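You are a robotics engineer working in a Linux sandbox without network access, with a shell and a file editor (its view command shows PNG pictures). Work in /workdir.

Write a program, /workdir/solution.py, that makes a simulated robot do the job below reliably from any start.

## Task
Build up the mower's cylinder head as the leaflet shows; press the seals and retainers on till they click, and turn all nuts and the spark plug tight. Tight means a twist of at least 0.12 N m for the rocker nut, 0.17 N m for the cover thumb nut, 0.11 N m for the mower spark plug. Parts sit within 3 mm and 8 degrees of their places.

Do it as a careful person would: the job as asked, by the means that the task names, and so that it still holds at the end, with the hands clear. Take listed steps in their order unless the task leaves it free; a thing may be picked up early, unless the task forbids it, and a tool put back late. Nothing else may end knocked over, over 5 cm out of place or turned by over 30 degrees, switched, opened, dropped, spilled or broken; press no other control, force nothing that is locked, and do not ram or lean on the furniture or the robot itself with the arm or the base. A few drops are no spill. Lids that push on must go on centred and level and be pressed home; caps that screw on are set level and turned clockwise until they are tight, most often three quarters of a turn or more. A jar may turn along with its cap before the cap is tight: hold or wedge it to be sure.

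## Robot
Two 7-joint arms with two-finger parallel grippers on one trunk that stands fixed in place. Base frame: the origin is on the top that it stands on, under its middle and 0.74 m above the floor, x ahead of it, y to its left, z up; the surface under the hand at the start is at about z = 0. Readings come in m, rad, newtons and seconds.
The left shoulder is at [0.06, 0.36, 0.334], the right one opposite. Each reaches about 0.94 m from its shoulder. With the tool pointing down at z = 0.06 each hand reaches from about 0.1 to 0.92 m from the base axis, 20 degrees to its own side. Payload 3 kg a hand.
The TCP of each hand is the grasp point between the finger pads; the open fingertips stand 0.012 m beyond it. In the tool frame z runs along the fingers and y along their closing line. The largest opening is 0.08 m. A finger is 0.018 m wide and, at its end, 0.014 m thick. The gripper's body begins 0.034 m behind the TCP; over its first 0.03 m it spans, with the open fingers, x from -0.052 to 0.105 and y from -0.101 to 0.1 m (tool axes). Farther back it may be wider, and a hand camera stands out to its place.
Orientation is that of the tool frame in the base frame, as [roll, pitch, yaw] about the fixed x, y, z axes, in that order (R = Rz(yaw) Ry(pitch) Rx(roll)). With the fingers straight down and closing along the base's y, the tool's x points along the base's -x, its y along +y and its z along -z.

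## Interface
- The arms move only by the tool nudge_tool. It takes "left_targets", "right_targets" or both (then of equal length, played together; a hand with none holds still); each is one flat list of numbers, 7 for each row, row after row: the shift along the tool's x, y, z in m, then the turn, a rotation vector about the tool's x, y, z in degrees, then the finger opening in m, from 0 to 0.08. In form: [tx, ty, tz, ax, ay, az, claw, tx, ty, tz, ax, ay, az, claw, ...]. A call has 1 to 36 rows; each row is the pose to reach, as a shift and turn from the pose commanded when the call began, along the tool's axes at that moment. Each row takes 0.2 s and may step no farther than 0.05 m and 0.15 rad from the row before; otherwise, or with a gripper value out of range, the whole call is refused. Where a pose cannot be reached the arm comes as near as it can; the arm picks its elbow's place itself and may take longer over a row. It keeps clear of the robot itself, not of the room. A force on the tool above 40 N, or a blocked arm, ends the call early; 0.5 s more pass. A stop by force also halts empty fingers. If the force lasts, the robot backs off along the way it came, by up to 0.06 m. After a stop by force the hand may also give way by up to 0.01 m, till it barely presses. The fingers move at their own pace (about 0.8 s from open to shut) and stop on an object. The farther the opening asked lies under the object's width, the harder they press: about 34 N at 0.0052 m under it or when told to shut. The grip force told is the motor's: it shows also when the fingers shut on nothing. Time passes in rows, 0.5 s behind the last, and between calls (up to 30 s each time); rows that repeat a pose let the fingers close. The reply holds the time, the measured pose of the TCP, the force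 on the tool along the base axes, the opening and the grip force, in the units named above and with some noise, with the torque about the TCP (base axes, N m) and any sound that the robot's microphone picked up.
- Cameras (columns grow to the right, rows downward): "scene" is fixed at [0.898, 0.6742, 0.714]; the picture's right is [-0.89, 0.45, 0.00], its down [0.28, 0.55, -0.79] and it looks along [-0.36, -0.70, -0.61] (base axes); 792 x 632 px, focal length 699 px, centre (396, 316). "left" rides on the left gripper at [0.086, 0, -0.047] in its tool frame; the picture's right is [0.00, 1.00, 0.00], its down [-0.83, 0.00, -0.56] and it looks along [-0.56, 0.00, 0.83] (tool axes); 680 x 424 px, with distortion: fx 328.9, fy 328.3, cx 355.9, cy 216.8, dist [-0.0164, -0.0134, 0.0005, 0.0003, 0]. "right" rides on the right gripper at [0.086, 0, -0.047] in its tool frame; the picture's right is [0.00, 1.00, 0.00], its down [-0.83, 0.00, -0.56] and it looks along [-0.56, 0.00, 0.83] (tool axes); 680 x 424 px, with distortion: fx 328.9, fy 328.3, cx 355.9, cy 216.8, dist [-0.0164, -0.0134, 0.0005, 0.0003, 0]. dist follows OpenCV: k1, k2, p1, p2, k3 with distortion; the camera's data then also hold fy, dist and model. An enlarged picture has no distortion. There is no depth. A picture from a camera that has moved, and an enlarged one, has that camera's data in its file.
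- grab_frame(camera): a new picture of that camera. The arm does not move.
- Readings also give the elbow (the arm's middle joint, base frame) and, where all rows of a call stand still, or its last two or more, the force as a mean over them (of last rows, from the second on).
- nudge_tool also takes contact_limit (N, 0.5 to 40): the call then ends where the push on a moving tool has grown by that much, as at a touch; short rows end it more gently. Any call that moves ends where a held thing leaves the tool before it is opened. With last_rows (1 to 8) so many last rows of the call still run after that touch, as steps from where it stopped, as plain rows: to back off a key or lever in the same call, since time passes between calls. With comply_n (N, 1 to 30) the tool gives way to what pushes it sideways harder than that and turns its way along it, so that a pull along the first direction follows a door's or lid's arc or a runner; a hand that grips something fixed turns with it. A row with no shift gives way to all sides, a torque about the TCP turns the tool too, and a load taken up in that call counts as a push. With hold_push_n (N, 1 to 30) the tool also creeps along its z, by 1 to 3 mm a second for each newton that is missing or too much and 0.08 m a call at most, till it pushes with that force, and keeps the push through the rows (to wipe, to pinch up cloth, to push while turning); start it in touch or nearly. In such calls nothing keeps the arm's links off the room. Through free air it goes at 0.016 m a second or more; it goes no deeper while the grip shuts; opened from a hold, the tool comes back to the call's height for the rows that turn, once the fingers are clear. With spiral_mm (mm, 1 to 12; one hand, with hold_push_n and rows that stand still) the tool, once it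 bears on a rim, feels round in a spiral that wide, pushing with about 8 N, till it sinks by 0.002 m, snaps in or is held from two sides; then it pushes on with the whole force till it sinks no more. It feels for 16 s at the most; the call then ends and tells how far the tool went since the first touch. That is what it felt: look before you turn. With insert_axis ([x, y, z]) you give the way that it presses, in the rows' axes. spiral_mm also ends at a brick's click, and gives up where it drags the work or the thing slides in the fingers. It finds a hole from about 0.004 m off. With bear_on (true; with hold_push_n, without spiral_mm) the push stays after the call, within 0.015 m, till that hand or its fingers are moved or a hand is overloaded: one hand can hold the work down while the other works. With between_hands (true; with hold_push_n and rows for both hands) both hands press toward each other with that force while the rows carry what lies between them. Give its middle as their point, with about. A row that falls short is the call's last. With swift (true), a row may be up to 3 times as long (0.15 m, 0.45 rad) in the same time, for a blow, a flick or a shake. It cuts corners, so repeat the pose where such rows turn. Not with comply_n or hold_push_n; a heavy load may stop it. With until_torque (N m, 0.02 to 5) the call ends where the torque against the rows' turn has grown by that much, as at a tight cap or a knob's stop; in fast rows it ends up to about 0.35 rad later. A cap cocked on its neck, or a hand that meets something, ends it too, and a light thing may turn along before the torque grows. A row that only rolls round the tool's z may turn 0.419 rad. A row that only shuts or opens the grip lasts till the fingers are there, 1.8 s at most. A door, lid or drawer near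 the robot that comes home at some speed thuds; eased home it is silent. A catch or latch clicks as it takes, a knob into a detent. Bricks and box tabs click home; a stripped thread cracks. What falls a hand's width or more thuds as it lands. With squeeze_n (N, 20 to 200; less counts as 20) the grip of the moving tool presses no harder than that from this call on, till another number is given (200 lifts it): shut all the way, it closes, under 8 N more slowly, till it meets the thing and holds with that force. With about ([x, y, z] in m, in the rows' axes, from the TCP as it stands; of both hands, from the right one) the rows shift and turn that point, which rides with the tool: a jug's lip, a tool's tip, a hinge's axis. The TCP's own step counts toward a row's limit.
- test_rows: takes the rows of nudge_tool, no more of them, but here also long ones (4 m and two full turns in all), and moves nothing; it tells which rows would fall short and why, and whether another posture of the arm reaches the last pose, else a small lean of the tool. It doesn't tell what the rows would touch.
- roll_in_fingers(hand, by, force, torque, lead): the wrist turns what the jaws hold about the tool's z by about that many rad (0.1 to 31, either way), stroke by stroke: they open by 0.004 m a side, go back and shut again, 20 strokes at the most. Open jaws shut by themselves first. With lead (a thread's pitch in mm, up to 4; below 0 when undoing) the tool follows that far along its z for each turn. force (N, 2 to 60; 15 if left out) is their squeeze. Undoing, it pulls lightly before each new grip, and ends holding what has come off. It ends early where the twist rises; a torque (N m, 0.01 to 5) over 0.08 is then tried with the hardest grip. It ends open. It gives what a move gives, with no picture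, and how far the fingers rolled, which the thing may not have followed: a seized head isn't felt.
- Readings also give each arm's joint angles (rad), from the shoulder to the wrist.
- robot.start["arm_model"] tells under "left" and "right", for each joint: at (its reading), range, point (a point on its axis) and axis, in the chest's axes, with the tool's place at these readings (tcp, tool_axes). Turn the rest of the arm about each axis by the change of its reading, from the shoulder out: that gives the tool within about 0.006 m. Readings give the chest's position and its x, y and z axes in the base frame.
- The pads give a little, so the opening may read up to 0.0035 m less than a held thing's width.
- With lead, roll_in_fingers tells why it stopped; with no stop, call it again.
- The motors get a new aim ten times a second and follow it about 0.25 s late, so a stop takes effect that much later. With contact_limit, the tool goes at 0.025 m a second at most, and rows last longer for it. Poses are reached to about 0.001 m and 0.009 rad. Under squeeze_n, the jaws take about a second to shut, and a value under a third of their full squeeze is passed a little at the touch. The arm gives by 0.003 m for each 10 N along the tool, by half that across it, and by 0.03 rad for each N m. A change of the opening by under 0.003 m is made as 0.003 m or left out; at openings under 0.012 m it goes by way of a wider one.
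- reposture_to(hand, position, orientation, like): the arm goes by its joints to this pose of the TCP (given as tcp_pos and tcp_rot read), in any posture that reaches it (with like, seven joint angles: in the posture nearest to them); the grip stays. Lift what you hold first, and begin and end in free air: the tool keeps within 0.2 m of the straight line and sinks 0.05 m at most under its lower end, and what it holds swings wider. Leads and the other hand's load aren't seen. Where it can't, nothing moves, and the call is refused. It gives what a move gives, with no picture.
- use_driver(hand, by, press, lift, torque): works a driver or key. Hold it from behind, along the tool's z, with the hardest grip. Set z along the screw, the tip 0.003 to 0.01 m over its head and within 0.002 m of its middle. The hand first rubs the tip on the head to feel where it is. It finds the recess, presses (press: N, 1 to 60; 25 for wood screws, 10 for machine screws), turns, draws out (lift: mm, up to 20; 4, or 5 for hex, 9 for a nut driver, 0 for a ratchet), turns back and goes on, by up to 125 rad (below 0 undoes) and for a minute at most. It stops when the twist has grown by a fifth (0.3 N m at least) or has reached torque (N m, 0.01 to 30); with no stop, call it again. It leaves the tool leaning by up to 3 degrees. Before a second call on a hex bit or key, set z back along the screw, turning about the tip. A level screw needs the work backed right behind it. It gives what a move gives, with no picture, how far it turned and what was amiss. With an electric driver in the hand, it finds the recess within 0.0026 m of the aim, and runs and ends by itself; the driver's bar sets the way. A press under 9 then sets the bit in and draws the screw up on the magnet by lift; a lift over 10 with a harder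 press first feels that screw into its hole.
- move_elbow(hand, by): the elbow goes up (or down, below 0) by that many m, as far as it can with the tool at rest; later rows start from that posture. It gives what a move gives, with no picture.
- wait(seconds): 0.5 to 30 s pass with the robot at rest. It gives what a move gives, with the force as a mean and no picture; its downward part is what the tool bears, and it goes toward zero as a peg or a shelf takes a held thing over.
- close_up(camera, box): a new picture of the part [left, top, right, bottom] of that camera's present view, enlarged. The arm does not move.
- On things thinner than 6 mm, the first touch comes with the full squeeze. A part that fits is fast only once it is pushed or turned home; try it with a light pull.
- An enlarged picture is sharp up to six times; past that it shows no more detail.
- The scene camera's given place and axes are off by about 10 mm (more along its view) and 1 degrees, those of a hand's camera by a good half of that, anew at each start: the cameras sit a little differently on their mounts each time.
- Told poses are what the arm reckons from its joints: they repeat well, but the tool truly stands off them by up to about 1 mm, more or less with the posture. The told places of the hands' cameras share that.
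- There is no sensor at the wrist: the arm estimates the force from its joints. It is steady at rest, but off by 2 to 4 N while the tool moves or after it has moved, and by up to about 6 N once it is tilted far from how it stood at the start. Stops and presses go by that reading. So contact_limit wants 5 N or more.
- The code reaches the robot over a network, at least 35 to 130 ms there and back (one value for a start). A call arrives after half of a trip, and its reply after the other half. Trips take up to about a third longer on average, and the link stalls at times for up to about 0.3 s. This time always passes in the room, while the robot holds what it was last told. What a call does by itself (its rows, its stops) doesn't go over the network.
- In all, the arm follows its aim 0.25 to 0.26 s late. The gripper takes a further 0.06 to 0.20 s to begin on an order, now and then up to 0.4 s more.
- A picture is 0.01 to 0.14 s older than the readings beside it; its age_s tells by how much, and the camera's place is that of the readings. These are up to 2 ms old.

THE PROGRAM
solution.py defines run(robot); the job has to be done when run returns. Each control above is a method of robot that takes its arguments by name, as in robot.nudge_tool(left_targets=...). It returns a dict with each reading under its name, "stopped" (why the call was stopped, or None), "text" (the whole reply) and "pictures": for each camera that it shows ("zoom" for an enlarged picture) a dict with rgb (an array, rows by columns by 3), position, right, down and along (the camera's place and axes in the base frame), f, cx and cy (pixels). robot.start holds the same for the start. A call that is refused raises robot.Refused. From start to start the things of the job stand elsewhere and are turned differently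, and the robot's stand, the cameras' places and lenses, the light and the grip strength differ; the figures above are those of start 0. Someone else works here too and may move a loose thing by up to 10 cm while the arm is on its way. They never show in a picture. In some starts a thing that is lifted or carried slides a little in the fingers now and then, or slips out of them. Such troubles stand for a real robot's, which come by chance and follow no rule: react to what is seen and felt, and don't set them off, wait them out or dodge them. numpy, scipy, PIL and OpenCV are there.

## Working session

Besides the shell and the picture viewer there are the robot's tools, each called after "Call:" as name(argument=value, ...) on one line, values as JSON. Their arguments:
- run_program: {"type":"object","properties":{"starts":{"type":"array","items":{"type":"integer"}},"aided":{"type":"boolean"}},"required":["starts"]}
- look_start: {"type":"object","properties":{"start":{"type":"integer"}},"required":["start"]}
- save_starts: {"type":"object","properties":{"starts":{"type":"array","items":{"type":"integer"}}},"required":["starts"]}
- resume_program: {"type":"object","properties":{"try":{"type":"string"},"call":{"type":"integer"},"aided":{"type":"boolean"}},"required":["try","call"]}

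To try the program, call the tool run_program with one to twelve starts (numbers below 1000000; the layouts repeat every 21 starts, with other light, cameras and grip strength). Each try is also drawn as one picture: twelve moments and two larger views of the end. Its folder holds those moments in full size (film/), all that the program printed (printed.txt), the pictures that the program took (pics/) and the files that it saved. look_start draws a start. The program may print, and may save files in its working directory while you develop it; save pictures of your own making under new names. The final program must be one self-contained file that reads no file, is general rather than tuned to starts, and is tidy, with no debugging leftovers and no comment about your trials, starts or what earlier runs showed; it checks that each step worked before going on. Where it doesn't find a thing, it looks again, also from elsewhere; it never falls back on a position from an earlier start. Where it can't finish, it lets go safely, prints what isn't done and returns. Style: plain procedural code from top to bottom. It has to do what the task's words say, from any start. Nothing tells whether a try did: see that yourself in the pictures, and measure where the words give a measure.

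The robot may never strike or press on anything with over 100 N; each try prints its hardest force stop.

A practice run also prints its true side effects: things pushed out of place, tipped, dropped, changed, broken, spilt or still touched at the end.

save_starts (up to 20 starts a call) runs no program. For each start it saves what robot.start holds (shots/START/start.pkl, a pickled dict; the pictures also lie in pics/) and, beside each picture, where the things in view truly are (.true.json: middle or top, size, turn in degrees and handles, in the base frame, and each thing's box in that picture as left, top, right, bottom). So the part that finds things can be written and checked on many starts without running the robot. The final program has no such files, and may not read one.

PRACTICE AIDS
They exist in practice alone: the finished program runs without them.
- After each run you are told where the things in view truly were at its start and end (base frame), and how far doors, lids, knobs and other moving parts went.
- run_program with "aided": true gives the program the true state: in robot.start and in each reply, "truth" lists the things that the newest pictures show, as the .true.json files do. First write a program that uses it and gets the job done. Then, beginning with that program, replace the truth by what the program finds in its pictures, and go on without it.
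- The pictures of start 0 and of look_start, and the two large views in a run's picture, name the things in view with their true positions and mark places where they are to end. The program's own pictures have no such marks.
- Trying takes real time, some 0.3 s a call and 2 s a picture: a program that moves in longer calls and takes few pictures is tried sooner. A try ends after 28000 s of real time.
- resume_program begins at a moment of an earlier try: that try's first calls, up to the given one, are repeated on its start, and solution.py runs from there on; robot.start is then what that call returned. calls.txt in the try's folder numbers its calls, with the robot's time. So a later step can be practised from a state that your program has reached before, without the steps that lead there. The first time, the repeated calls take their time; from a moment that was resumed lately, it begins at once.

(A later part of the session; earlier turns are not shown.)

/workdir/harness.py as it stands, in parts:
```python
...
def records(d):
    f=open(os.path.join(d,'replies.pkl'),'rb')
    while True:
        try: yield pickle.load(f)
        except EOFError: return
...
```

View /workdir/runs/041_start74/film.png

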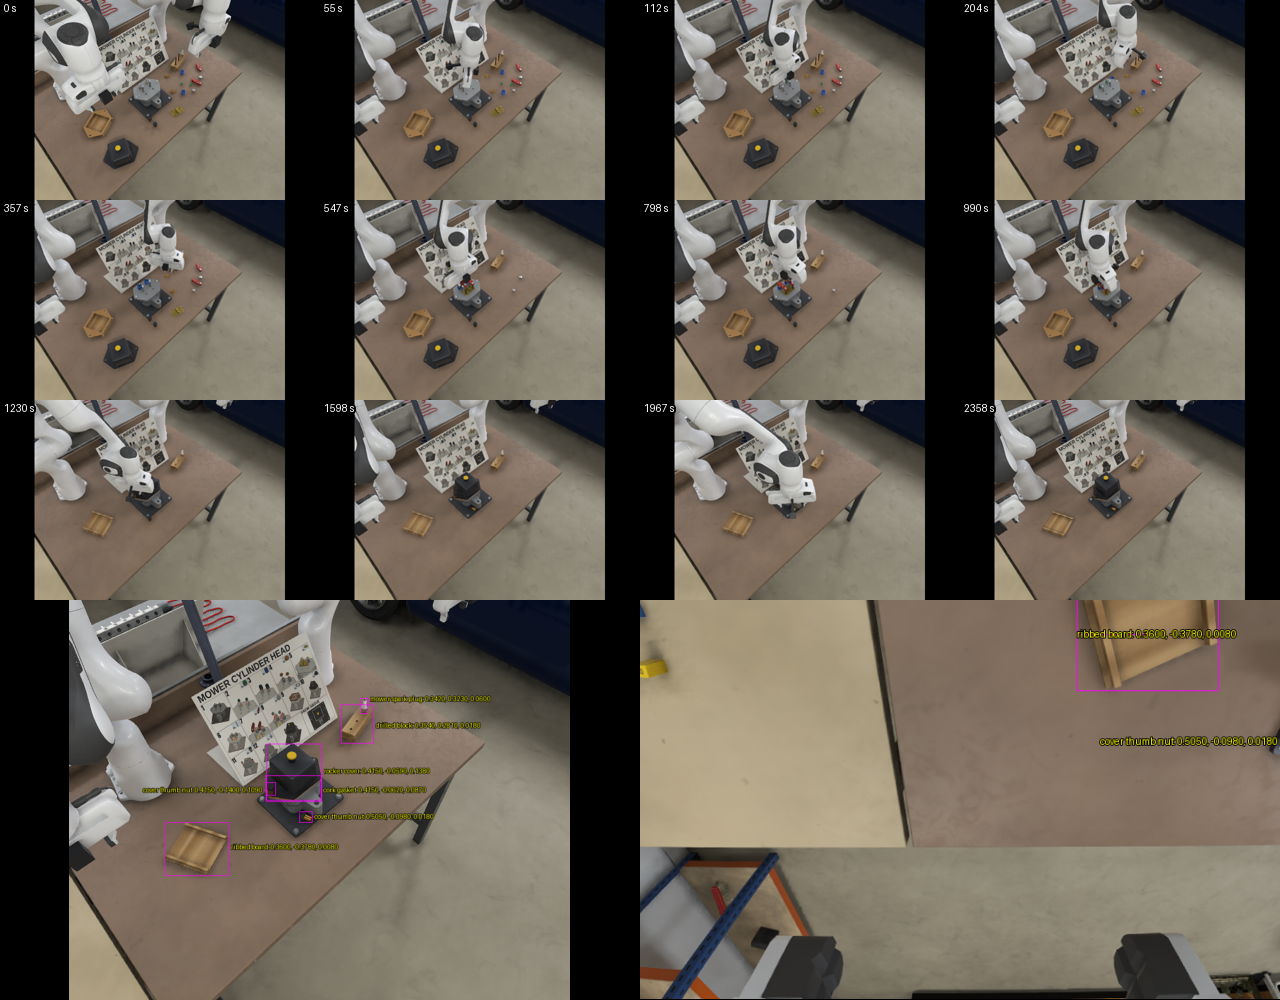

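```bash
cd /workdir; sed -n 971,1172p solution.py
```

```text
# ---------------------------------------------------------------- parts that have fallen

# rolls: the turns about its x axis at which a part may come to rest. hold: the height on it at which
# it is taken to stand it up again. tips: the lean from which it falls over. also: a second colour.
FALLS = {
    'seal': dict(rolls=(0, 90, 180), hold=6, tips=50, also='neutral'),
    'spring': dict(rolls=(0, 90), hold=19, tips=39),
    'retainer': dict(rolls=(0, 90, 180), hold=7, tips=75),
    'plate': dict(rolls=(0, 155), hold=1.4, tips=85),
    'pushrod': dict(rolls=(90, 78), hold=80, tips=0),
    'rocker': dict(rolls=(0, 90, -90, 180), hold=10.5, tips=35),
    'rocker nut': dict(rolls=(0, 90, 180), hold=9, tips=40),
    'thumb nut': dict(rolls=(0, 85, 180), hold=26, tips=25, also='warm'),
    'plug': dict(rolls=(90,), hold=50, tips=0),
}
LARGE = ('gasket', 'cover')  # these look the same after half a turn
OTHER_END = {'spring': pose(z=30, roll=180), 'pushrod': pose(z=94, roll=180)}  # alike at both ends
TABLE = slab(box(-215, 275, -585, 585), 0.1, -1, 0, flat=True)  # measured from the head

# Spots on the large parts, by the colour that they show.
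FLANGE = at_height(np.vstack([contour(HEXAGON, 6)[0][::4], [(x, 53 * s) for x in (-30, 0, 30) for s in BOTH]]), 3)
MARKS = {'gasket': {'warm': FLANGE},
         'cover': {'neutral': np.vstack([FLANGE[::2], at_height(box(-42, 42, -40, 40) * 2, [40] * 4 + [70] * 4)]),
                   'warm': at_height(box(-5, 5, -5, 5), 96)}}


def toppled(thing):
    return thing['pose'][2, 2] < 0.85 and thing['kind'] not in LARGE


def colours_of(kind):
    return {colour_of(kind), FALLS[kind].get('also', colour_of(kind))}


def resting(kind, frame):
    """A part turned as in a pose, with its middle over the origin and its lowest point level with it."""
    points = apply(frame, SKINS[kind])
    return pose(*-(points.min(0) + points.max(0))[:2] / 2, -points[:, 2].min()) @ frame


def bare_faces(shot, things):
    """For each pixel the height of the flat face that it should show, or nan at and near all else."""
    pieces = [(piece, thing['pose']) for thing in things for piece in SHAPES[thing['kind']]]
    pieces.sort(key=lambda entry: entry[1][2, 3] + entry[0]['top'])
    heights = np.full(shot['rgb'].shape[:2], np.nan)
    border = np.ones((9, 9), np.uint8)
    for piece, frame in [(TABLE, raised(state['head'][shot['hand']], -DECK))] + pieces:
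        face = dict(piece, bottom=piece['top'])
        heights[cv2.dilate(silhouette(shot, [face if 'bottom' not in piece else piece], frame), border) > 0] = np.nan
        if piece.get('flat'):
            heights[cv2.erode(silhouette(shot, [face], frame), border) > 0] = frame[2, 3] + piece['top']
    heights[cv2.dilate(silhouette(shot, fingers(shot['opening']), shot['tool']), border, iterations=3) > 0] = np.nan
    return heights


def strays(shot, kind, things):
    """Spots where a picture has something on a face that should be bare, each with its promise."""
    heights = bare_faces(shot, things)
    edges = (np.abs(edge_field(shot)) > 0.62) & ~np.isnan(heights)
    colour = cv2.dilate(coloured(shot, colour_of(kind)), np.ones((3, 3)))
    count, labels = cv2.connectedComponents(cv2.dilate(edges.astype(np.uint8), np.ones((5, 5))))
    lens = np.array([[shot['f'], 0, shot['cx']], [0, shot['fy'], shot['cy']], [0, 0, 1]])
    eye, found = eye_of(shot), []
    for label in range(1, count):
        patch = edges & (labels == label)
        if patch.sum() > 20:
            pixel = np.argwhere(patch).mean(0)[None, None, ::-1] + 0.5
            ray = eye[:3, :3] @ [*cv2.undistortPoints(pixel, lens, np.array(shot['dist'])).ravel(), 1]
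            floor = np.median(heights[patch])
            spot = place_of(eye) + ray * (floor + 7 - eye[2, 3]) / ray[2] - [0, 0, 7]
            found.append(((colour[patch].mean() + 0.2) * min(patch.sum(), 100), spot))
    return found


def attitudes(shot, kind, spot, search):
    """For each way that a part may lie, the poses near a spot that best suit a picture from above."""
    guesses = []
    for roll in FALLS[kind]['rolls']:
        lying = resting(kind, pose(roll=roll))
        step = 360 if kind in ROUND and roll % 180 == 0 else 4 if kind == 'pushrod' else 10
        rated = []
        for yaw in range(0, 360, step):
            frame = pose(*spot, yaw) @ lying
            points, along, weights = outline(shot, kind, frame)
            span = search * pixel_scale(shot, frame)
            shift, score = peak(edge_scores(shot, *drawn(shot, frame, points, along), weights, span)
                                + colour_scores(shot, colours_of(kind), kind, frame, span))
            rated.append((score, yaw, shifted(shot, frame, shift)))
        for _ in range(2):
            if rated:
                _, yaw, frame = max(rated, key=lambda entry: entry[:2])
                guesses.append(frame)
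                rated = [entry for entry in rated if abs(wrap(entry[1] - yaw)) > 40]
    return guesses


def coverage(evidence, blur, turns, places):
    """How well the marks of a part lie on their colours, for each of many poses."""
    total = 0
    for shot, marks, signs, scale in evidence:
        pixels = project(shot, np.einsum('nij,kj->nki', turns.as_matrix(), marks) + places[:, None])
        soft = cv2.GaussianBlur(signs, (0, 0), blur * scale)
        total += cv2.remap(soft, pixels.astype(np.float32), None, cv2.INTER_LINEAR).mean(1) * len(marks) ** 0.5
    return total


def leanings(shots, kind, spot):
    """The poses near a spot, at any lean and height, in which a large part best explains the pictures."""
    evidence = []
    for shot, (colour, marks) in product(shots, MARKS[kind].items()):
        lookalikes = [thing for thing in obstacles(shot['hand'])
                      if thing['kind'] != kind and (colour_of(thing['kind']) == 'warm') == (colour == 'warm')]
        signs = coloured(shot, colour) * np.where(bare_faces(shot, lookalikes) < spot[2] + 3, 1, 0.35)
        evidence.append((shot, marks, signs, pixel_scale(shot, pose(*spot))))
    dice = np.random.default_rng(0)
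    turns = Rotation.from_euler('zxz', dice.uniform([0, 0, 0], [180, 70, 360], (30000, 3)), degrees=True)
    places = spot + dice.uniform([-170, -170, 0], [170, 170, 150], (30000, 3))
    best = np.argsort(-coverage(evidence, 12, turns, places))[:150]
    for step in np.geomspace(16, 1, 16):
        changes = dice.normal(0, step, (150 * 30, 6)) * (np.arange(150 * 30) % 30 > 0)[:, None]
        turns = Rotation.from_rotvec(changes[:, 3:] * 0.7, degrees=True) * turns[best.repeat(30)]
        places = places[best.repeat(30)] + changes[:, :3]
        places[:, 2] = np.maximum(places[:, 2], spot[2] - (turns.as_matrix()[:, 2] @ FLANGE.T).min(1))
        scores = coverage(evidence, 1 + step / 2, turns, places)
        best = scores.reshape(150, 30).argmax(1) + 30 * np.arange(150)
    guesses = []
    for index in sorted(best, key=lambda index: -scores[index]):
        frame = small([*places[index], *turns[index].as_rotvec(degrees=True)])
        if not any(alike(frame, other @ pose(yaw=yaw), 8, 8) for other in guesses for yaw in (0, 180)):
            guesses.append(frame)
    return guesses[:10]


def side_views(hand, spot, reach):
    """Two tool poses from which the camera has a slanting view of a spot, a free one if possible."""
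    options, views = [], []
    for view in (aim(hand, spot, reach, yaw, 0) for yaw in range(-180, 180, 20)):
        eye = place_of(view @ state['mount'][hand])
        blocked = any(hidden(spot[None] + [0, 0, 8], eye, SHAPES[t['kind']], t['pose'])[0] for t in fixtures(hand))
        if reachable(hand, view) and clearance(apply(view, PALM), obstacles(hand)) > 25:
            options.append((abs(wrist_roll(hand, view)) + 360 * blocked, view))
    for _, view in sorted(options, key=lambda option: option[0]):
        if all(abs(wrap(yaw_of(view) - yaw_of(other))) > 70 for other in views):
            views.append(view)
    return views[:2]


def rate(shots, kind, guess, floor):
    """Fits one way that a part may lie. It scores by the length of edge and the colour that bear it out."""
    leeway = 1 if kind in ROUND and abs(guess[2, 2]) > 0.9 else 6
    spread = (3, 3, 3, 5, 5, 5) if kind in LARGE else (2, 2, 0.3 * leeway, leeway, leeway / 3, 6 * (leeway > 1))
    others = [thing for thing in obstacles(shots[0]['hand']) if thing['kind'] != kind]
    frame, match = fit(shots, kind, guess, spread, 2, middle_of(kind, guess), others)
    if kind in LARGE and angle_between(frame, pose()) < 2:
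        frame = pose(*place_of(frame), yaw_of(frame))
    length = sum(outline(shot, kind, frame, others)[2].sum() for shot in shots)
    face = silhouette(shots[0], SHAPES[kind][:1], frame) > 0
    colour = (coloured(shots[0], colour_of(kind)) * face).sum() / (face.sum() + 1)
    afloat = apply(frame, SKINS[kind])[:, 2].min() - floor
    merit = match + 0.5 * min(colour, 0.7) - 0.8 - 0.05 * np.clip(abs(afloat) - 1.2, 0, 3)
    if kind in LARGE:
        merit = match - 0.7 - 60 / (length + 1)
    aloft = afloat * (afloat > (3.5 if kind in LARGE else 2.5))
    sink = afloat if kind in LARGE and not aloft else min(afloat, 1)
    return merit * length, dict(kind=kind, pose=raised(frame, -sink), shot=shots[0], spread=spread,
                                floor=floor + aloft, stray=True)


def examine(hand, kind, spot, likely=()):
    """Finds out from three sides how a part lies at a spot. Gives it, or None if it is not there."""
    size = norm(SKINS[kind] - SKINS[kind].mean(0), axis=1).max()
    search, reach = 10 + 0.4 * size, 330
    if kind in LARGE:
        search, reach, spot = size, 430, np.array([*spot[:2], table_height(hand)])
    region = spot + np.vstack([at_height(box(-1, 1, -1, 1), z) for z in (0, 0.4)]) * (size + search)
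    use(hand)
    look_down(hand, *spot[:2], reach)
    shots = [picture(hand, region)]
    for view in side_views(hand, spot, reach):
        travel(hand, view, 80, view[2, 3])
        shots.append(picture(hand, region))
    guesses = leanings(shots, kind, spot) if kind in LARGE else attitudes(shots[0], kind, spot, search)
    rated = [rate(shots, kind, guess, spot[2]) for guess in [*guesses, *likely]]
    score, best = max(rated, key=lambda entry: entry[0])
    return best if score > 0 else None


def search_for(kind, shots, known):
    """Examines what the pictures show besides the known things, until it proves to be a fallen part."""
    spots = [entry for shot in shots for entry in strays(shot, kind, fixtures(shot['hand']) + known)]
    tried = []
    for _, spot in sorted(spots, key=lambda entry: -entry[0]):
        if len(tried) < 4 and all(norm(spot - other) > 25 for other in tried):
            tried.append(spot)
            thing = examine(hand_at(spot), kind, spot)
            if thing:
                state['things'] = [other for other in state['things']
                                   if other['kind'] not in PARTS or distance(other, thing) > 12] + [thing]
                return True
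    return False
```

```bash
cd /workdir; cat yawtrack.py; echo; for r in 016_start0 017_start0 018_start0; do echo "=== $r"; wc -l runs/$r/printed.txt; cut -c1-260 runs/$r/printed.txt | tail -45; done
```

```text
import harness,sys,numpy as np
d,name,y=sys.argv[1],sys.argv[2],float(sys.argv[3]); n=0; out=[]; tot=None; last=None
for nm,kw,r in harness.records('runs/'+d):
    if nm=='start' or 'refused' in r: continue
    n+=1
    T=[t for t in r.get('truth') or [] if name in t['name'] and abs(t['centre'][1]*1000-y)<4 and .05<t['centre'][2]<.16 and 0.40<t['centre'][0]<.52]
    if T:
        t=T[0]
        if last is None: tot=0
        else:
            dlt=(last-t['yaw'])%360
            if dlt>330: dlt-=360
            tot+=dlt
        if last!=t['yaw'] or not out: out.append(f"{n}:{t['yaw']:.0f}/{tot:.0f}/{t['foot_top_z'][0]*1000:.0f}")
        last=t['yaw']
print(d,name,y,' '.join(out))

=== 016_start0
30 runs/016_start0/printed.txt
down 10.6 [ 364.  -326.6   28.7] yaw 101.6 q7 -1.902 F [0.1, 0.7, 0.6] M [-0.13, 0.09, 0.09] w 0.0238    wall 1.4
shut 12.0 [ 364.  -326.6   28.6] yaw 101.6 q7 -1.902 F [0.1, 0.7, 0.6] M [-0.12, 0.07, 0.09] w 0.0109    wall 2.0
lift 13.9 [ 363.6 -326.2  229.3] yaw 101.6 q7 -1.529 F [-0.3, -0.4, 0.2] M [-0.07, -0.25, 0.0] w 0.0109   [([0.31, -0.336, 0.219], 101.0, 0, [0.216, 0.221])] wall 3.2
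hover 20.6 [469.1 -60.8 121.2] yaw 90.3 q7 -0.92 F [0.3, 0.1, 2.5] M [-0.17, 0.0, 0.02] w 0.0109   [([0.415, -0.061, 0.111], 90.0, 1, [0.108, 0.113])] wall 1.6
drop 22.0 [469.1 -60.8 121.1] yaw 90.3 q7 -0.92 F [0.3, 0.1, 2.6] M [-0.17, 0.01, 0.02] w 0.0238   [([0.416, -0.06, 0.087], 90.0, 0, [0.085, 0.089])] wall 1.6
redown 24.6 [470.1 -60.6  98. ] yaw 90.3 q7 -0.913 F [-0.4, -0.2, 3.9] M [-0.04, -0.02, 0.1] w 0.0238    wall 2.0
shut 26.0 [470.3 -60.4  98.1] yaw 90.2 q7 -0.913 F [-1.9, 1.5, 4.8] M [-0.18, -0.12, -0.07] w 0.0109   [([0.416, -0.061, 0.087], 90.0, 0, [0.085, 0.089])] wall 2.2
hover 32.5 [471.7 -60.3 120.5] yaw 90.3 q7 -0.915 F [-0.2, -0.8, 1.5] M [0.01, 0.02, 0.07] w 0.0109   [([0.417, -0.061, 0.11], 90.0, 0, [0.107, 0.112])] wall 1.7
drop 33.9 [471.7 -60.4 120.4] yaw 90.3 q7 -0.915 F [-0.2, -0.8, 1.7] M [0.02, 0.03, 0.07] w 0.0238   [([0.419, -0.06, 0.096], 93.0, 7, [0.081, 0.111])] wall 1.8
redown 36.1 [469.9 -60.8 106.4] yaw 90.1 q7 -0.901 F [-1.1, -0.8, 1.1] M [0.06, -0.08, 0.06] w 0.0238    wall 1.6
shut 37.5 [469.7 -61.  106.3] yaw 90.2 q7 -0.909 F [0.6, -2.2, 1.1] M [0.0, 0.06, 0.07] w 0.0109   [([0.416, -0.059, 0.096], 91.0, 6, [0.081, 0.11])] wall 2.1
hover 42.9 [469.8 -59.3 120.3] yaw 90.4 q7 -0.92 F [1.7, -0.2, 3.0] M [-0.13, 0.2, 0.01] w 0.0109   [([0.416, -0.057, 0.11], 91.0, 7, [0.096, 0.125])] wall 2.2
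drop 44.2 [469.8 -59.3 120.3] yaw 90.4 q7 -0.92 F [1.3, 0.6, 2.6] M [-0.16, 0.19, 0.0] w 0.0238   [([0.416, -0.06, 0.087], 90.0, 0, [0.085, 0.089])] wall 1.8
redown 46.9 [469.3 -60.1  98.2] yaw 90.5 q7 -0.922 F [-0.7, 2.2, 4.1] M [-0.31, 0.09, 0.08] w 0.0241    wall 1.9
shut 48.4 [469.5 -60.1  98.2] yaw 89.9 q7 -0.913 F [-0.8, 0.5, 4.8] M [-0.23, -0.07, 0.02] w 0.0109   [([0.415, -0.06, 0.087], 90.0, 0, [0.085, 0.089])] wall 2.5
hover 55.0 [467.6 -60.9 120.3] yaw 90.5 q7 -0.918 F [-0.1, 0.3, 0.4] M [-0.18, 0.1, 0.08] w 0.0109   [([0.413, -0.061, 0.109], 90.0, 0, [0.107, 0.111])] wall 2.6
drop 56.4 [467.6 -60.9 120.3] yaw 90.5 q7 -0.918 F [-0.1, 0.3, 0.5] M [-0.19, 0.11, 0.09] w 0.0238   [([0.415, -0.06, 0.087], 90.0, 0, [0.085, 0.089])] wall 1.7
down 65.0 [ 599.2 -407.4   92.4] yaw 104.1 q7 -2.028 F [0.6, -0.2, 1.8] M [-0.01, 0.01, 0.04] w 0.0399    wall 0.9
shut 66.7 [ 598.1 -406.8   92.5] yaw 104.1 q7 -2.028 F [-0.6, -0.5, 0.9] M [0.06, -0.11, 0.01] w 0.0252   [([0.598, -0.407, 0.049], 104.0, 0, [0.0, 0.097])] wall 2.2
lift 68.7 [ 598.5 -408.3  273.2] yaw 104.0 q7 -1.915 F [-0.8, 0.2, -2.7] M [-0.12, -0.22, 0.08] w 0.0252   [([0.598, -0.408, 0.229], 104.0, 0, [0.18, 0.278])] wall 3.5
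hover 76.5 [416.  -60.5 198.7] yaw 90.3 q7 -0.873 F [-0.1, -0.5, -1.3] M [0.01, 0.01, -0.07] w 0.0252   [([0.416, -0.061, 0.155], 90.0, 0, [0.106, 0.204])] wall 2.0
desc 78.5 [415.7 -60.3 181.4] yaw 90.3 q7 -0.864 F [-0.1, 2.0, -1.5] M [-0.31, -0.13, 0.16] w 0.0252  stopped in row 5 (right hand): the force on the tool changed by as muc [([0.416, -0.06, 0.138], 90.0, 0, [0.089, 0.186])] wall 3.1
open 79.8 [415.8 -60.2 181.4] yaw 90.3 q7 -0.864 F [0.0, 1.4, 1.6] M [-0.25, -0.11, 0.15] w 0.0403   [([0.416, -0.06, 0.138], 90.0, 0, [0.089, 0.186])] wall 2.1
down 90.3 [ 659.7 -236.6   34.9] [3.14, -0.007, -2.355] F [1.3, -0.5, 1.2] M [-0.08, 0.1, 0.08] w 0.0403 0.2 
shut 92.3 [ 659.7 -236.6   34.8] [3.14, -0.007, -2.355] F [1.1, -0.5, 1.1] M [-0.08, 0.09, 0.08] w 0.0213 33.5 
lift 94.2 [ 659.1 -237.   212.8] [3.14, -0.007, -2.355] F [-0.9, 0.2, 0.9] M [-0.09, -0.1, -0.07] w 0.0213 33.7 
hover 100.5 [ 416.2 -140.8  140.3] [-3.14, 0.002, -1.571] F [-0.4, 0.5, 1.0] M [-0.12, -0.02, 0.13] w 0.0213 34.0 
desc 101.9 [ 415.3 -141.   133.6] [-3.14, 0.002, -1.569] F [-1.6, 0.5, 2.3] M [-0.07, 0.17, 0.18] w 0.0213 34.1 {'stopped': "stopped in row 3 (right hand): the force on the tool changed by as much as was asked; the commanded pose now lies on the row's line, as
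   bottom at 14.6
[([0.415, -0.14, 0.115], 154.0, 0, [0.099, 0.131])]
=== 017_start0
30 runs/017_start0/printed.txt
first 104.1 [ 414.4 -140.9  133.5] yaw 55.2 q7 -0.403 F [-4.4, 2.2, 2.3] M [0.11, 0.08, 0.13] w 0.0213   [([0.415, -0.14, 0.115], 119.0, 0, [0.099, 0.131])] wall 1.2
low 107.7 [ 417.8 -141.6  131.2] yaw 90.0 q7 -1.019 F [0.0, 0.6, 1.6] M [-0.13, 0.06, -0.08] w 0.0294    wall 1.2
probe 111.2 [ 416.4 -143.2  131.1] yaw 37.5 q7 -0.119 F [-0.1, -0.4, 1.2] M [-0.09, -0.1, 0.0] w 0.0297  stopped in row 14 (right hand): the torque grew by the amount asked; t  wall 4.8
probe 118.5 [ 421.3 -145.2  131.4] yaw 161.1 q7 -2.304 F [1.3, -1.1, 1.6] M [-0.15, 0.14, -0.2] w 0.0294  stopped in row 19 (right hand): the torque grew by the amount asked; t  wall 7.4
stroke0 125.4 [ 416.4 -140.7  133.4] yaw 125.7 q7 -1.637 F [-0.6, 0.6, 1.2] M [-0.2, -0.2, -0.01] w 0.0283   [([0.415, -0.14, 0.115], 57.0, 0, [0.099, 0.131])] wall 2.5
stroke4 136.6 [ 415.8 -141.3  132.6] yaw 125.5 q7 -1.637 F [0.0, -0.5, 0.9] M [0.07, -0.07, 0.2] w 0.0287   [([0.415, -0.14, 0.114], 145.0, 0, [0.098, 0.13])] wall 3.0
stroke8 146.9 [ 415.8 -141.7  131.7] yaw 125.9 q7 -1.648 F [0.2, 0.3, 1.4] M [-0.18, 0.02, -0.05] w 0.0283   [([0.415, -0.14, 0.113], -128.0, 0, [0.097, 0.129])] wall 2.4
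stroke12 157.4 [ 415.9 -141.7  130.8] yaw 125.8 q7 -1.648 F [1.2, 0.7, 0.8] M [-0.19, 0.26, -0.01] w 0.0287   [([0.415, -0.14, 0.112], -35.0, 0, [0.096, 0.128])] wall 2.4
stroke16 168.2 [ 415.7 -141.5  130.5] yaw 125.6 q7 -1.639 F [0.8, 0.3, 2.1] M [-0.09, 0.05, 0.02] w 0.0287   [([0.415, -0.14, 0.112], 53.0, 0, [0.096, 0.128])] wall 2.5
stroke20 179.0 [ 415.6 -141.4  131. ] yaw 125.6 q7 -1.641 F [0.1, -0.6, 1.3] M [-0.11, 0.0, 0.0] w 0.0283   [([0.415, -0.14, 0.111], 149.0, 0, [0.095, 0.127])] wall 3.5
stroke24 189.9 [ 415.5 -141.8  131. ] yaw 125.3 q7 -1.627 F [0.6, -0.1, 0.5] M [-0.09, 0.14, -0.21] w 0.0283   [([0.415, -0.14, 0.11], -130.0, 0, [0.094, 0.126])] wall 4.1
stroke28 200.9 [ 415.8 -142.   130.9] yaw 125.9 q7 -1.641 F [1.5, -0.6, 0.8] M [-0.03, 0.19, 0.0] w 0.0283   [([0.415, -0.14, 0.109], -41.0, 0, [0.093, 0.125])] wall 4.5
stroke29 203.6 [ 415.7 -140.9  131.8] yaw 125.5 q7 -1.644 F [0.7, 1.3, 1.1] M [-0.22, 0.03, 0.04] w 0.0294   [([0.415, -0.14, 0.109], -110.0, 0, [0.093, 0.125])] wall 4.1
stroke30 206.3 [ 415.7 -141.3  131.5] yaw 125.8 q7 -1.642 F [0.7, 1.2, 1.0] M [-0.26, 0.21, -0.1] w 0.0294   [([0.415, -0.14, 0.109], -179.0, 0, [0.093, 0.125])] wall 4.1
stroke31 209.0 [ 415.8 -141.3  130.5] yaw 125.4 q7 -1.63 F [0.6, 0.8, 1.4] M [-0.22, 0.12, -0.1] w 0.0287   [([0.415, -0.14, 0.109], 130.0, 0, [0.093, 0.125])] wall 4.6
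stroke32 211.8 [ 415.6 -141.7  131. ] yaw 125.7 q7 -1.635 F [0.9, 0.4, 2.4] M [-0.06, -0.09, 0.11] w 0.029   [([0.415, -0.14, 0.109], 127.0, 0, [0.093, 0.125])] wall 5.8
stroke33 214.7 [ 416.  -141.6  131. ] yaw 125.7 q7 -1.646 F [0.8, 0.9, 2.2] M [-0.19, 0.05, -0.02] w 0.0287   [([0.415, -0.14, 0.109], 113.0, 0, [0.093, 0.125])] wall 6.2
stroke34 217.4 [ 415.9 -141.6  130.5] yaw 125.5 q7 -1.634 F [0.7, 0.6, 2.4] M [-0.28, 0.0, 0.07] w 0.0287   [([0.415, -0.14, 0.109], 106.0, 0, [0.093, 0.125])] wall 6.3
stroke35 220.1 [ 415.8 -141.6  130.5] yaw 125.5 q7 -1.632 F [-0.6, -0.7, 2.0] M [0.02, 0.03, -0.19] w 0.0287   [([0.415, -0.14, 0.109], 100.0, 0, [0.093, 0.125])] wall 6.2
stroke36 222.7 [ 415.6 -141.3  130.7] yaw 125.7 q7 -1.635 F [0.9, -0.1, 1.4] M [-0.04, 0.12, 0.02] w 0.0287   [([0.415, -0.14, 0.109], 97.0, 0, [0.093, 0.125])] wall 6.2
stroke37 225.4 [ 415.8 -141.1  130.8] yaw 125.4 q7 -1.63 F [0.7, 0.8, 1.3] M [-0.12, 0.21, 0.08] w 0.0287   [([0.415, -0.14, 0.109], 95.0, 0, [0.093, 0.125])] wall 6.4
stroke38 228.1 [ 416.  -141.3  130.8] yaw 125.6 q7 -1.642 F [-0.2, 0.7, 1.7] M [-0.19, 0.04, 0.04] w 0.029   [([0.415, -0.14, 0.109], 94.0, 0, [0.093, 0.125])] wall 6.1
stroke39 230.9 [ 415.9 -141.5  130.6] yaw 125.5 q7 -1.632 F [-0.2, 1.4, 1.3] M [-0.24, 0.04, 0.0] w 0.0287   [([0.415, -0.14, 0.109], 92.0, 0, [0.093, 0.125])] wall 6.1
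[0.02, 0.09, 0.02, 0.08, 0.04, -0.08, -0.01, 0.21, 0.12, 0.09, 0.03, 0.0, -0.06, -0.01, 0.06, 0.1, 0.02, 0.14, 0.1, 0.0, -0.02, 0.12, 0.09, 0.16] [0.0213, 0.0213, 0.0213, 0.0213, 0.0213, 0.0213, 0.0213, 0.0213, 0.0213, 0.0213, 0.0213, 0.0213, 0.0213, 0.0213, 0
[0.06, 0.13, 0.1, 0.01, -0.1, -0.14, -0.05, -0.1, -0.14, -0.06, -0.09, -0.01]
down 271.9 [373.1 375.5  75.6] yaw -0.2 q7 -0.065 F [0.6, -0.5, 9.6] M [-0.39, -0.35, 0.18] w 0.0297    wall 2.9
shut 273.6 [373.1 375.4  75.4] yaw -0.0 q7 -0.059 F [0.7, 0.3, 8.9] M [-0.53, -0.24, 0.26] w 0.0119   [] wall 4.9
lift 275.4 [372.6 373.1 233.3] yaw 0.7 q7 0.014 F [1.0, -0.9, -0.8] M [0.32, 0.05, 0.11] w 0.0119   [] wall 4.7
hover 283.1 [509.9 -59.8 113.2] yaw -0.0 q7 0.553 F [0.9, -0.7, 0.9] M [0.11, -0.12, 0.07] w 0.0119   [] wall 3.3
desc 284.7 [509.8 -60.2 104.4] yaw 0.1 q7 0.553 F [0.5, -0.7, 1.9] M [0.24, 0.05, 0.3] w 0.0119  stopped in row 4 (left hand): the force on the tool changed by as much [] wall 3.8
=== 018_start0
62 runs/018_start0/printed.txt
s15 388.4 [509.5 -60.6 100.5] yaw -40.4 q7 0.14 F [-0.4, -0.7, 1.1] M [0.61, 0.09, 0.16] w 0.0119   [] wall 7.4
s16 394.7 [509.6 -60.6 100.4] yaw -39.9 q7 0.145 F [3.2, -2.7, 1.2] M [0.44, 0.16, 0.16] w 0.0119   [] wall 13.8
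s17 400.4 [510.  -61.  100.5] yaw -40.2 q7 0.143 F [0.7, -1.7, 2.2] M [0.48, 0.06, 0.11] w 0.0115   [] wall 7.1
s18 406.5 [509.6 -60.6  99.7] yaw -39.8 q7 0.15 F [1.9, -3.1, 2.9] M [0.46, 0.1, 0.19] w 0.0119   [] wall 14.2
s19 412.9 [509.9 -60.7  99.1] yaw -39.8 q7 0.152 F [0.8, -2.2, 2.2] M [0.58, 0.03, 0.05] w 0.0119   [] wall 7.6
s20 419.0 [509.4 -60.3  98.6] yaw -40.0 q7 0.15 F [0.5, -2.6, 0.5] M [0.42, 0.12, 0.29] w 0.0123   [] wall 13.8
s21 426.2 [509.9 -60.7  98.9] yaw -40.0 q7 0.152 F [0.4, -2.7, 1.1] M [0.47, 0.05, 0.2] w 0.0119   [] wall 7.9
s22 432.3 [509.5 -60.4  98. ] yaw -39.8 q7 0.155 F [2.8, -6.6, 0.3] M [0.36, 0.08, 0.21] w 0.0123   [] wall 13.1
s23 440.1 [510.2 -61.1  98.1] yaw -39.7 q7 0.157 F [3.0, -4.5, 1.8] M [0.4, 0.0, 0.19] w 0.0119   [] wall 8.2
s24 446.1 [509.8 -60.7  97.6] yaw -39.8 q7 0.155 F [0.6, -6.1, 0.7] M [0.5, 0.17, 0.22] w 0.0123   [] wall 13.7
s25 452.7 [510.  -60.9  97.1] yaw -40.0 q7 0.154 F [-0.3, -3.8, 1.9] M [0.54, 0.03, 0.1] w 0.0123   [] wall 7.1
s26 458.8 [509.1 -60.1  97.5] yaw -40.1 q7 0.154 F [-1.2, -3.8, 1.4] M [0.54, 0.0, 0.12] w 0.0123   [] wall 13.4
s27 464.8 [509.9 -60.9  97.1] yaw -40.6 q7 0.147 F [1.7, -5.4, 0.4] M [0.52, 0.02, 0.09] w 0.0123   [] wall 7.5
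s28 470.8 [509.7 -60.8  97. ] yaw -39.6 q7 0.159 F [4.4, -5.8, -0.9] M [0.37, 0.19, 0.34] w 0.0123   [] wall 13.7
s29 476.6 [510.  -61.1  97.3] yaw -40.3 q7 0.159 F [0.0, -2.1, 1.7] M [0.44, -0.02, 0.23] w 0.0123   [] wall 7.3
tohex 482.1 [510.3 -60.1  77.6] yaw 30.2 q7 0.834 F [0.9, -0.6, 1.4] M [0.13, 0.03, 0.17] w 0.036    wall 3.3
shut 483.1 [509.9 -59.8  77.6] yaw 30.2 q7 0.834 F [-0.6, 1.1, 1.9] M [0.23, -0.01, 0.19] w 0.0231   [] wall 2.1
hex 484.1 [509.9 -59.8  77.6] yaw 25.2 q7 0.798 F [1.0, -0.4, 0.6] M [0.33, 0.01, 0.31] w 0.0231   [] wall 2.0
hex 484.9 [510.  -59.9  77.5] yaw 20.0 q7 0.763 F [-0.5, 1.1, 2.4] M [0.15, -0.01, 0.54] w 0.0231   [] wall 1.7
hex 485.8 [509.7 -59.9  77.8] yaw 14.7 q7 0.724 F [2.9, -1.9, -0.9] M [0.18, 0.07, 0.31] w 0.0231   [] wall 1.7
hex 486.6 [510.2 -59.9  77.8] yaw 9.9 q7 0.684 F [1.8, -3.3, 0.9] M [0.25, 0.0, 0.07] w 0.0227   [] wall 2.1
hex 487.5 [510.  -60.   77.8] yaw 5.0 q7 0.644 F [2.8, -4.4, 1.6] M [0.31, 0.02, 0.11] w 0.0224   [] wall 2.4
hex 488.4 [509.7 -60.1  77.8] yaw -0.3 q7 0.595 F [3.8, -5.6, 1.6] M [0.41, 0.07, -0.09] w 0.0217   [] wall 2.0
hex 489.2 [509.8 -60.1  77.9] yaw -5.3 q7 0.548 F [3.3, -6.8, 1.0] M [0.35, -0.06, -0.08] w 0.021   [] wall 1.9
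hex 490.1 [509.4 -60.2  77.8] yaw -9.9 q7 0.503 F [0.9, -5.1, 2.4] M [0.26, 0.13, 0.09] w 0.0203   [] wall 2.1
hex 491.0 [509.9 -60.3  77.8] yaw -14.4 q7 0.454 F [0.7, -8.3, 1.4] M [0.37, 0.09, 0.43] w 0.0203   [] wall 2.0
hex 491.9 [509.2 -60.2  77.7] yaw -19.9 q7 0.394 F [0.7, -11.1, 1.3] M [0.42, 0.0, 0.5] w 0.021   [] wall 2.0
hex 492.7 [509.5 -60.3  77.7] yaw -24.9 q7 0.337 F [-0.6, -9.6, 1.9] M [0.51, 0.17, 0.63] w 0.0217   [] wall 2.0
hex 493.6 [509.5 -60.4  77.6] yaw -30.1 q7 0.274 F [-0.5, -9.7, 2.7] M [0.29, -0.02, 0.62] w 0.0224   [] wall 1.8
hex 494.4 [509.5 -60.4  77.4] yaw -35.4 q7 0.209 F [-1.5, -13.1, 1.4] M [0.38, 0.01, 0.55] w 0.0227   [] wall 1.9
hex 495.3 [509.2 -59.9  77.3] yaw -40.4 q7 0.148 F [-0.8, -14.3, 1.2] M [0.47, 0.18, 0.43] w 0.0231   [] wall 1.8
0.029 0.12 [(False, 0.08), (True, -0.24), (True, 0.11)] [([0.415, -0.14, 0.109], 101.0, 0, [0.093, 0.125])]
0.029 0.16 [(True, 0.13), (False, -0.11), (True, 0.17)] [([0.415, -0.14, 0.109], 102.0, 0, [0.093, 0.125])]
0.029 0.2 [(False, 0.05), (False, 0.0), (False, 0.05)] [([0.415, -0.14, 0.109], 102.0, 0, [0.093, 0.125])]
0.029 0.24 [(False, -0.03), (False, 0.06), (False, 0.03)] [([0.415, -0.14, 0.109], 103.0, 0, [0.093, 0.125])]
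0.029 0.28 [(False, -0.18), (False, -0.03), (False, 0.05)] [([0.415, -0.14, 0.109], 104.0, 0, [0.093, 0.125])]
0.029 0.32 [(False, -0.06), (False, -0.07), (False, -0.11)] [([0.415, -0.14, 0.109], 104.0, 0, [0.093, 0.125])]
0 0.12 [(True, -0.04), (True, 0.09), (True, 0.08)] [([0.415, -0.14, 0.109], 104.0, 0, [0.093, 0.125])]
0 0.16 [(True, 0.03), (True, -0.05), (True, -0.08)] [([0.415, -0.14, 0.109], 105.0, 0, [0.093, 0.125])]
0 0.2 [(True, 0.05), (True, 0.03), (True, 0.04)] [([0.415, -0.14, 0.109], 103.0, 0, [0.093, 0.125])]
0 0.24 [(True, -0.02), (False, 0.05), (True, 0.04)] [([0.415, -0.14, 0.109], 100.0, 0, [0.093, 0.125])]
0 0.28 [(False, -0.03), (True, 0.07), (False, 0.08)] [([0.415, -0.14, 0.109], 95.0, 0, [0.093, 0.125])]
0 0.32 [(False, 0.08), (False, 0.03), (True, 0.14)] [([0.415, -0.14, 0.109], 92.0, 0, [0.093, 0.125])]
roll 726.5 [ 414.9 -140.5  134.2] [3.137, -0.005, -1.995] F [-0.2, 0.4, 1.1] M [-0.09, -0.01, -0.02] w 0.0343 0.1 {'stops so far': '1, the hardest at 40 N', 'fingers rolled': 0.995, 'strokes': 2}
[([0.415, -0.14, 0.109], 91.0, 0, [0.093, 0.125])]
```

```bash
cd /workdir; python3 - <<'EOF'
import harness,glob,numpy as np
for d in sorted(glob.glob('runs/018_start0')+glob.glob('runs/022_start*')+glob.glob('runs/01[1-4]_start0')):
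    try:
        for nm,kw,r in harness.records(d):
            if nm=='roll_in_fingers':
                print(d,kw,'|',str(r.get('stopped'))[:200],'|',{k:v for k,v in r.items() if not k.startswith(('left','right','chest','truth','text','pict','clock','stop'))})
    except Exception as e: print(d,'ERR',e)
EOF
```

```text
runs/011_start0 ERR [Errno 2] No such file or directory: 'runs/011_start0/replies.pkl'
runs/012_start0 ERR [Errno 2] No such file or directory: 'runs/012_start0/replies.pkl'
runs/013_start0 ERR [Errno 2] No such file or directory: 'runs/013_start0/replies.pkl'
runs/014_start0 ERR [Errno 2] No such file or directory: 'runs/014_start0/replies.pkl'
runs/018_start0 ERR [Errno 2] No such file or directory: 'runs/018_start0/replies.pkl'
runs/022_start1 {'hand': 'right', 'by': 1.0, 'force': 15, 'torque': 0.25, 'lead': 1.0} | None | {'fingers rolled': 0.995, 'strokes': 1}
runs/022_start43 {'hand': 'right', 'by': 1.0, 'force': 15, 'torque': 0.25, 'lead': 1.0} | None | {'fingers rolled': 0.995, 'strokes': 1}
```

```bash
cd /workdir; for r in 022_start1 022_start43; do echo "=== $r"; cut -c1-300 runs/$r/printed.txt | tail -22; done; for s in 1020 1022 1024 57; do for y in -140 20 -40 120; do python3 yawtrack.py 039_start$s thumb $y | awk 'NF>3' | awk '{printf "%s %s: ",$1,$3; for(i=(NF>25?NF-21:4);i<=NF;i++) printf "%s ",$i; print ""}'; done; done; python3 - <<'EOF'
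import harness
for d in ('runs/022_start1','runs/022_start43'):
    for nm,kw,r in harness.records(d):
        if nm=='roll_in_fingers': print(r.get('text'))
EOF
grep -n "roll_in" -B12 -A8 runs/018_start0/solution.py | tail -50
```

```text
=== 022_start1
=== 022_start43
039_start1020 20.0: 528:80/0/112 533:45/35/99 539:142/298/98 540:-131/571/97 541:-30/830/97 544:54/1106/96 545:134/1386/95 546:-134/1654/94 547:-49/1929/94 548:67/2173/93 549:66/2174/93 555:65/2175/93 567:64/2176/93 
039_start1022 -140.0: 455:91/0/44 
039_start1022 -40.0: 475:165/1386/95 476:-115/1666/94 477:-22/1933/94 478:74/2197/93 479:57/2214/93 480:48/2223/93 481:46/2225/93 482:45/2226/93 483:42/2229/93 484:40/2231/93 485:38/2233/93 492:37/2234/93 493:36/2235/93 494:37/2234/93 500:36/2235/93 505:37/2234/93 516:38/2233/93 526:39/2232/93 527:40/2231/93 530:41/2230/93 533:42/2229/93 534:43/2228/93 
039_start1024 -140.0: 539:93/0/93 
039_start1024 20.0: 555:158/0/114 560:123/35/99 565:-146/304/98 568:-44/562/97 569:51/827/97 572:132/1106/96 574:-137/1375/95 575:-55/1653/94 576:32/1926/94 577:145/2173/93 578:139/2179/93 581:138/2180/93 591:137/2181/93 
clock: 1037.6
left_tcp_pos: [0.4497, 0.4311, 0.3389]
left_tcp_rot: [-3.14, 0.005, 3.138]
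left_ft_force: [-1.9, 0.5, -0.2]
left_mean force: [-1.85, 0.54, -0.21]
left_moment: [-0.07, -0.16, -0.13]
left_gripper_width: 0.0801
left_grasp_force: 0.0
left_joint angles: [-0.183, -0.475, 0.002, 2.532, 0.003, 1.077, -0.187]
left_elbow: [-0.01, 0.3471, 0.6529]
right_tcp_pos: [0.4148, -0.0403, 0.1312]
right_tcp_rot: [-3.141, -0.002, -2.046]
right_ft_force: [-0.8, 0.3, -0.6]
right_mean force: [-0.95, 0.43, -0.53]
right_moment: [-0.01, -0.16, 0.07]
right_gripper_width: 0.0343
right_grasp_force: 0.1
right_joint angles: [0.325, 0.171, 0.394, 2.475, -0.133, 0.515, -0.267]
right_elbow: [0.172, -0.289, 0.633]
chest position: [0.0, 0.0001, 0.3341]
chest axes: [[1.0, 0.0, 0.0], [0.0, 1.0, 0.0], [0.0, 0.0, 1.0]]
stops so far: 9, the hardest at 51 N
fingers rolled: 0.995
strokes: 1
clock: 998.9
left_tcp_pos: [0.4502, 0.4309, 0.3386]
left_tcp_rot: [-3.14, 0.004, 3.135]
left_ft_force: [1.2, -1.9, 0.1]
left_mean force: [1.29, -1.89, 0.13]
left_moment: [0.25, 0.24, 0.17]
left_gripper_width: 0.0799
left_grasp_force: 0.0
left_joint angles: [-0.206, -0.471, 0.023, 2.531, 0.014, 1.079, -0.199]
left_elbow: [-0.008, 0.3439, 0.6529]
right_tcp_pos: [0.4145, -0.0398, 0.1313]
right_tcp_rot: [3.141, 0.0, -2.049]
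right_ft_force: [0.2, -1.8, 0.4]
right_mean force: [0.13, -1.69, 0.46]
right_moment: [0.22, -0.18, 0.13]
right_gripper_width: 0.0348
right_grasp_force: 0.1
right_joint angles: [0.332, 0.169, 0.386, 2.475, -0.129, 0.513, -0.267]
right_elbow: [0.171, -0.289, 0.6329]
chest position: [-0.0002, -0.0001, 0.334]
chest axes: [[1.0, 0.0, 0.0], [0.0, 1.0, 0.0], [0.0, 0.0, 1.0]]
stops so far: 10, the hardest at 48 N
fingers rolled: 0.995
strokes: 1
23-        sh('shut',turn(h,0,0),T('spark',h)); snap(h,box(345,300,1.8),'hex')
24-        for a in range(30,-40,-5): sh('hex',path(h,cone(h,q,a,a-5,40,0)),T('spark',h))
25-        turn(h,0,.036); goto(h,q,ori(0,40),.036); rel(h,[.05,0,.1],.036,n=4); goto(h,[.45,.38,.35],ori(0))
26-        h='right'; dev.H0[:]=[.41583,-.061,.085]
27-        goto(h,hp(0,-.08,.14),ori(125),.029); q=hp(0,-.08,.046); exact(h,q,ori(125),.029)
28-        for w in (.029,0):
29-            for X in (.12,.16,.2,.24,.28,.32):
30-                o=[]
31-                for n in (3,3,8):
32-                    turn(h,0,w); r=turn(h,70,w,n=n,until_torque=X); o.append((bool(r['stopped']),r['right_moment'][2]))
33-                    turn(h,0,.029); goto(h,q,ori(125),.029)
34-                print(w,X,o,T('thumb'),flush=True)
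35:        r=call('roll_in_fingers',hand=h,by=1.0,force=60,torque=.2,lead=1.0); show('roll',r,h); print(T('thumb'))
36-    finally: save()
```

```bash
cd /workdir; cat > creep.py <<'EOF'
import harness,sys,numpy as np
for d in sys.argv[1:]:
    tr={}; lastR=lastL=None; calls=[]
    for nm,kw,r in harness.records(d):
        if nm=='start' or 'refused' in r: continue
        c=r.get('clock') or (calls[-1] if calls else 0); calls.append(c)
        if kw.get('until_torque')==0.17:
            if 'right_targets' in kw: lastR=c
            else: lastL=c
        for t in r.get('truth') or []:
            if 'thumb' in t['name'] and abs(t['centre'][2]-.109)<.002 and abs(t['centre'][0]-.415)<.004:
                tr.setdefault(round(t['centre'][1],2),[]).append((c,t['yaw']))
    print(d,'R tight',lastR,'L tight',lastL,'end',calls[-1])
    for y,v in sorted(tr.items()):
        t0=(lastR if y<-0.03 else lastL) or 0; out=[];p=None
        for c,a in v:
            if c>t0-75 and (a!=p or (c,a)==v[-1]): out.append('%d:%d'%(c,a)); p=a
        print('   ',y,' '.join(out[-34:]))
EOF
timeout 50 python3 creep.py runs/039_start102[0-9] runs/039_start57
```

```text
runs/039_start1020 R tight 932.4 L tight 1104.1 end 1319.4
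    0.02 1043:-134 1053:-49 1064:67 1066:66 1079:65 1101:64 1319:64
runs/039_start1021 R tight 1299.1 L tight 1688.0 end 1899.3
    -0.14 1234:47 1237:29 1240:20 1242:16 1245:12 1247:9 1250:6 1253:2 1259:3 1262:4 1266:3 1271:4 1280:2 1287:1 1293:2 1298:3 1304:1 1306:0 1308:1 1318:2 1330:4 1336:5 1339:6 1345:7 1349:8 1355:9 1387:10 1472:11 1504:12 1639:13 1899:13
    0.02 1628:93 1639:-177 1651:-67 1668:-68 1695:-69 1899:-69
runs/039_start1022 R tight 1002.1 L tight 1177.5 end 1386.3
    -0.04 945:-115 955:-22 966:74 968:57 971:48 974:46 977:45 979:42 982:40 984:38 996:37 999:36 1000:37 1010:36 1022:37 1038:38 1060:39 1071:40 1084:41 1114:42 1125:43 1386:43
runs/039_start1023 R tight 983.1 L tight 1152.7 end 1362.8
    0.06 1086:49 1362:49
    0.22 1095:-121 1105:-22 1116:63 1119:33 1127:32 1137:33 1142:32 1162:31 1362:31
runs/039_start1024 R tight 970.8 L tight 1152.4 end 1366.3
    -0.14 996:93 1366:93
    0.02 1097:-55 1108:32 1117:145 1120:139 1128:138 1146:137 1366:137
runs/039_start1025 R tight 920.8 L tight 1096.6 end 1303.2
    -0.14 853:44 863:135 866:111 869:100 871:92 874:87 877:81 879:77 882:74 883:75 884:73 887:72 888:73 893:71 896:69 900:67 901:68 910:69 920:70 926:69 938:70 953:71 970:72 994:73 1004:74 1025:75 1046:76 1303:76
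runs/039_start1026 R tight 990.0 L tight 1157.3 end 1374.5
    0.12 1102:-166 1111:-72 1121:48 1127:47 1140:46 1165:45 1374:45
runs/039_start1027 R tight 1374.5 L tight 1710.7 end 1927.8
    -0.14 1311:-88 1323:-6 1334:83 1338:63 1341:53 1344:46 1346:41 1349:37 1352:34 1354:33 1359:34 1363:31 1364:33 1367:30 1370:28 1371:29 1375:30 1380:28 1383:26 1386:25 1398:26 1410:27 1419:28 1590:29 1927:29
    0.02 1651:-30 1661:55 1671:170 1680:169 1700:168 1927:168
runs/039_start1028 R tight 910.9 L tight 1081.3 end 1290.1
    0.02 1022:-111 1032:-24 1042:72 1045:65 1053:64 1078:63 1290:63
runs/039_start1029 R tight 935.0 L tight 1101.6 end 1320.5
    -0.14 861:-77 871:6 881:107 884:92 887:83 890:78 892:75 896:70 897:71 898:72 901:69 906:68 910:69 912:70 914:71 921:69 923:68 929:69 930:70 932:72 933:73 935:72 936:73 937:74 940:69 942:68 947:67 1000:68 1012:70 1022:75 1032:81 1042:84 1320:84
    0.02 1042:-151 1052:-60 1062:50 1065:48 1067:47 1075:46 1097:45 1320:45
runs/039_start57 R tight 923.9 L tight 1099.3 end 1311.1
    0.22 1033:156 1044:-116 1054:29 1063:28 1081:27 1109:26 1311:26
```

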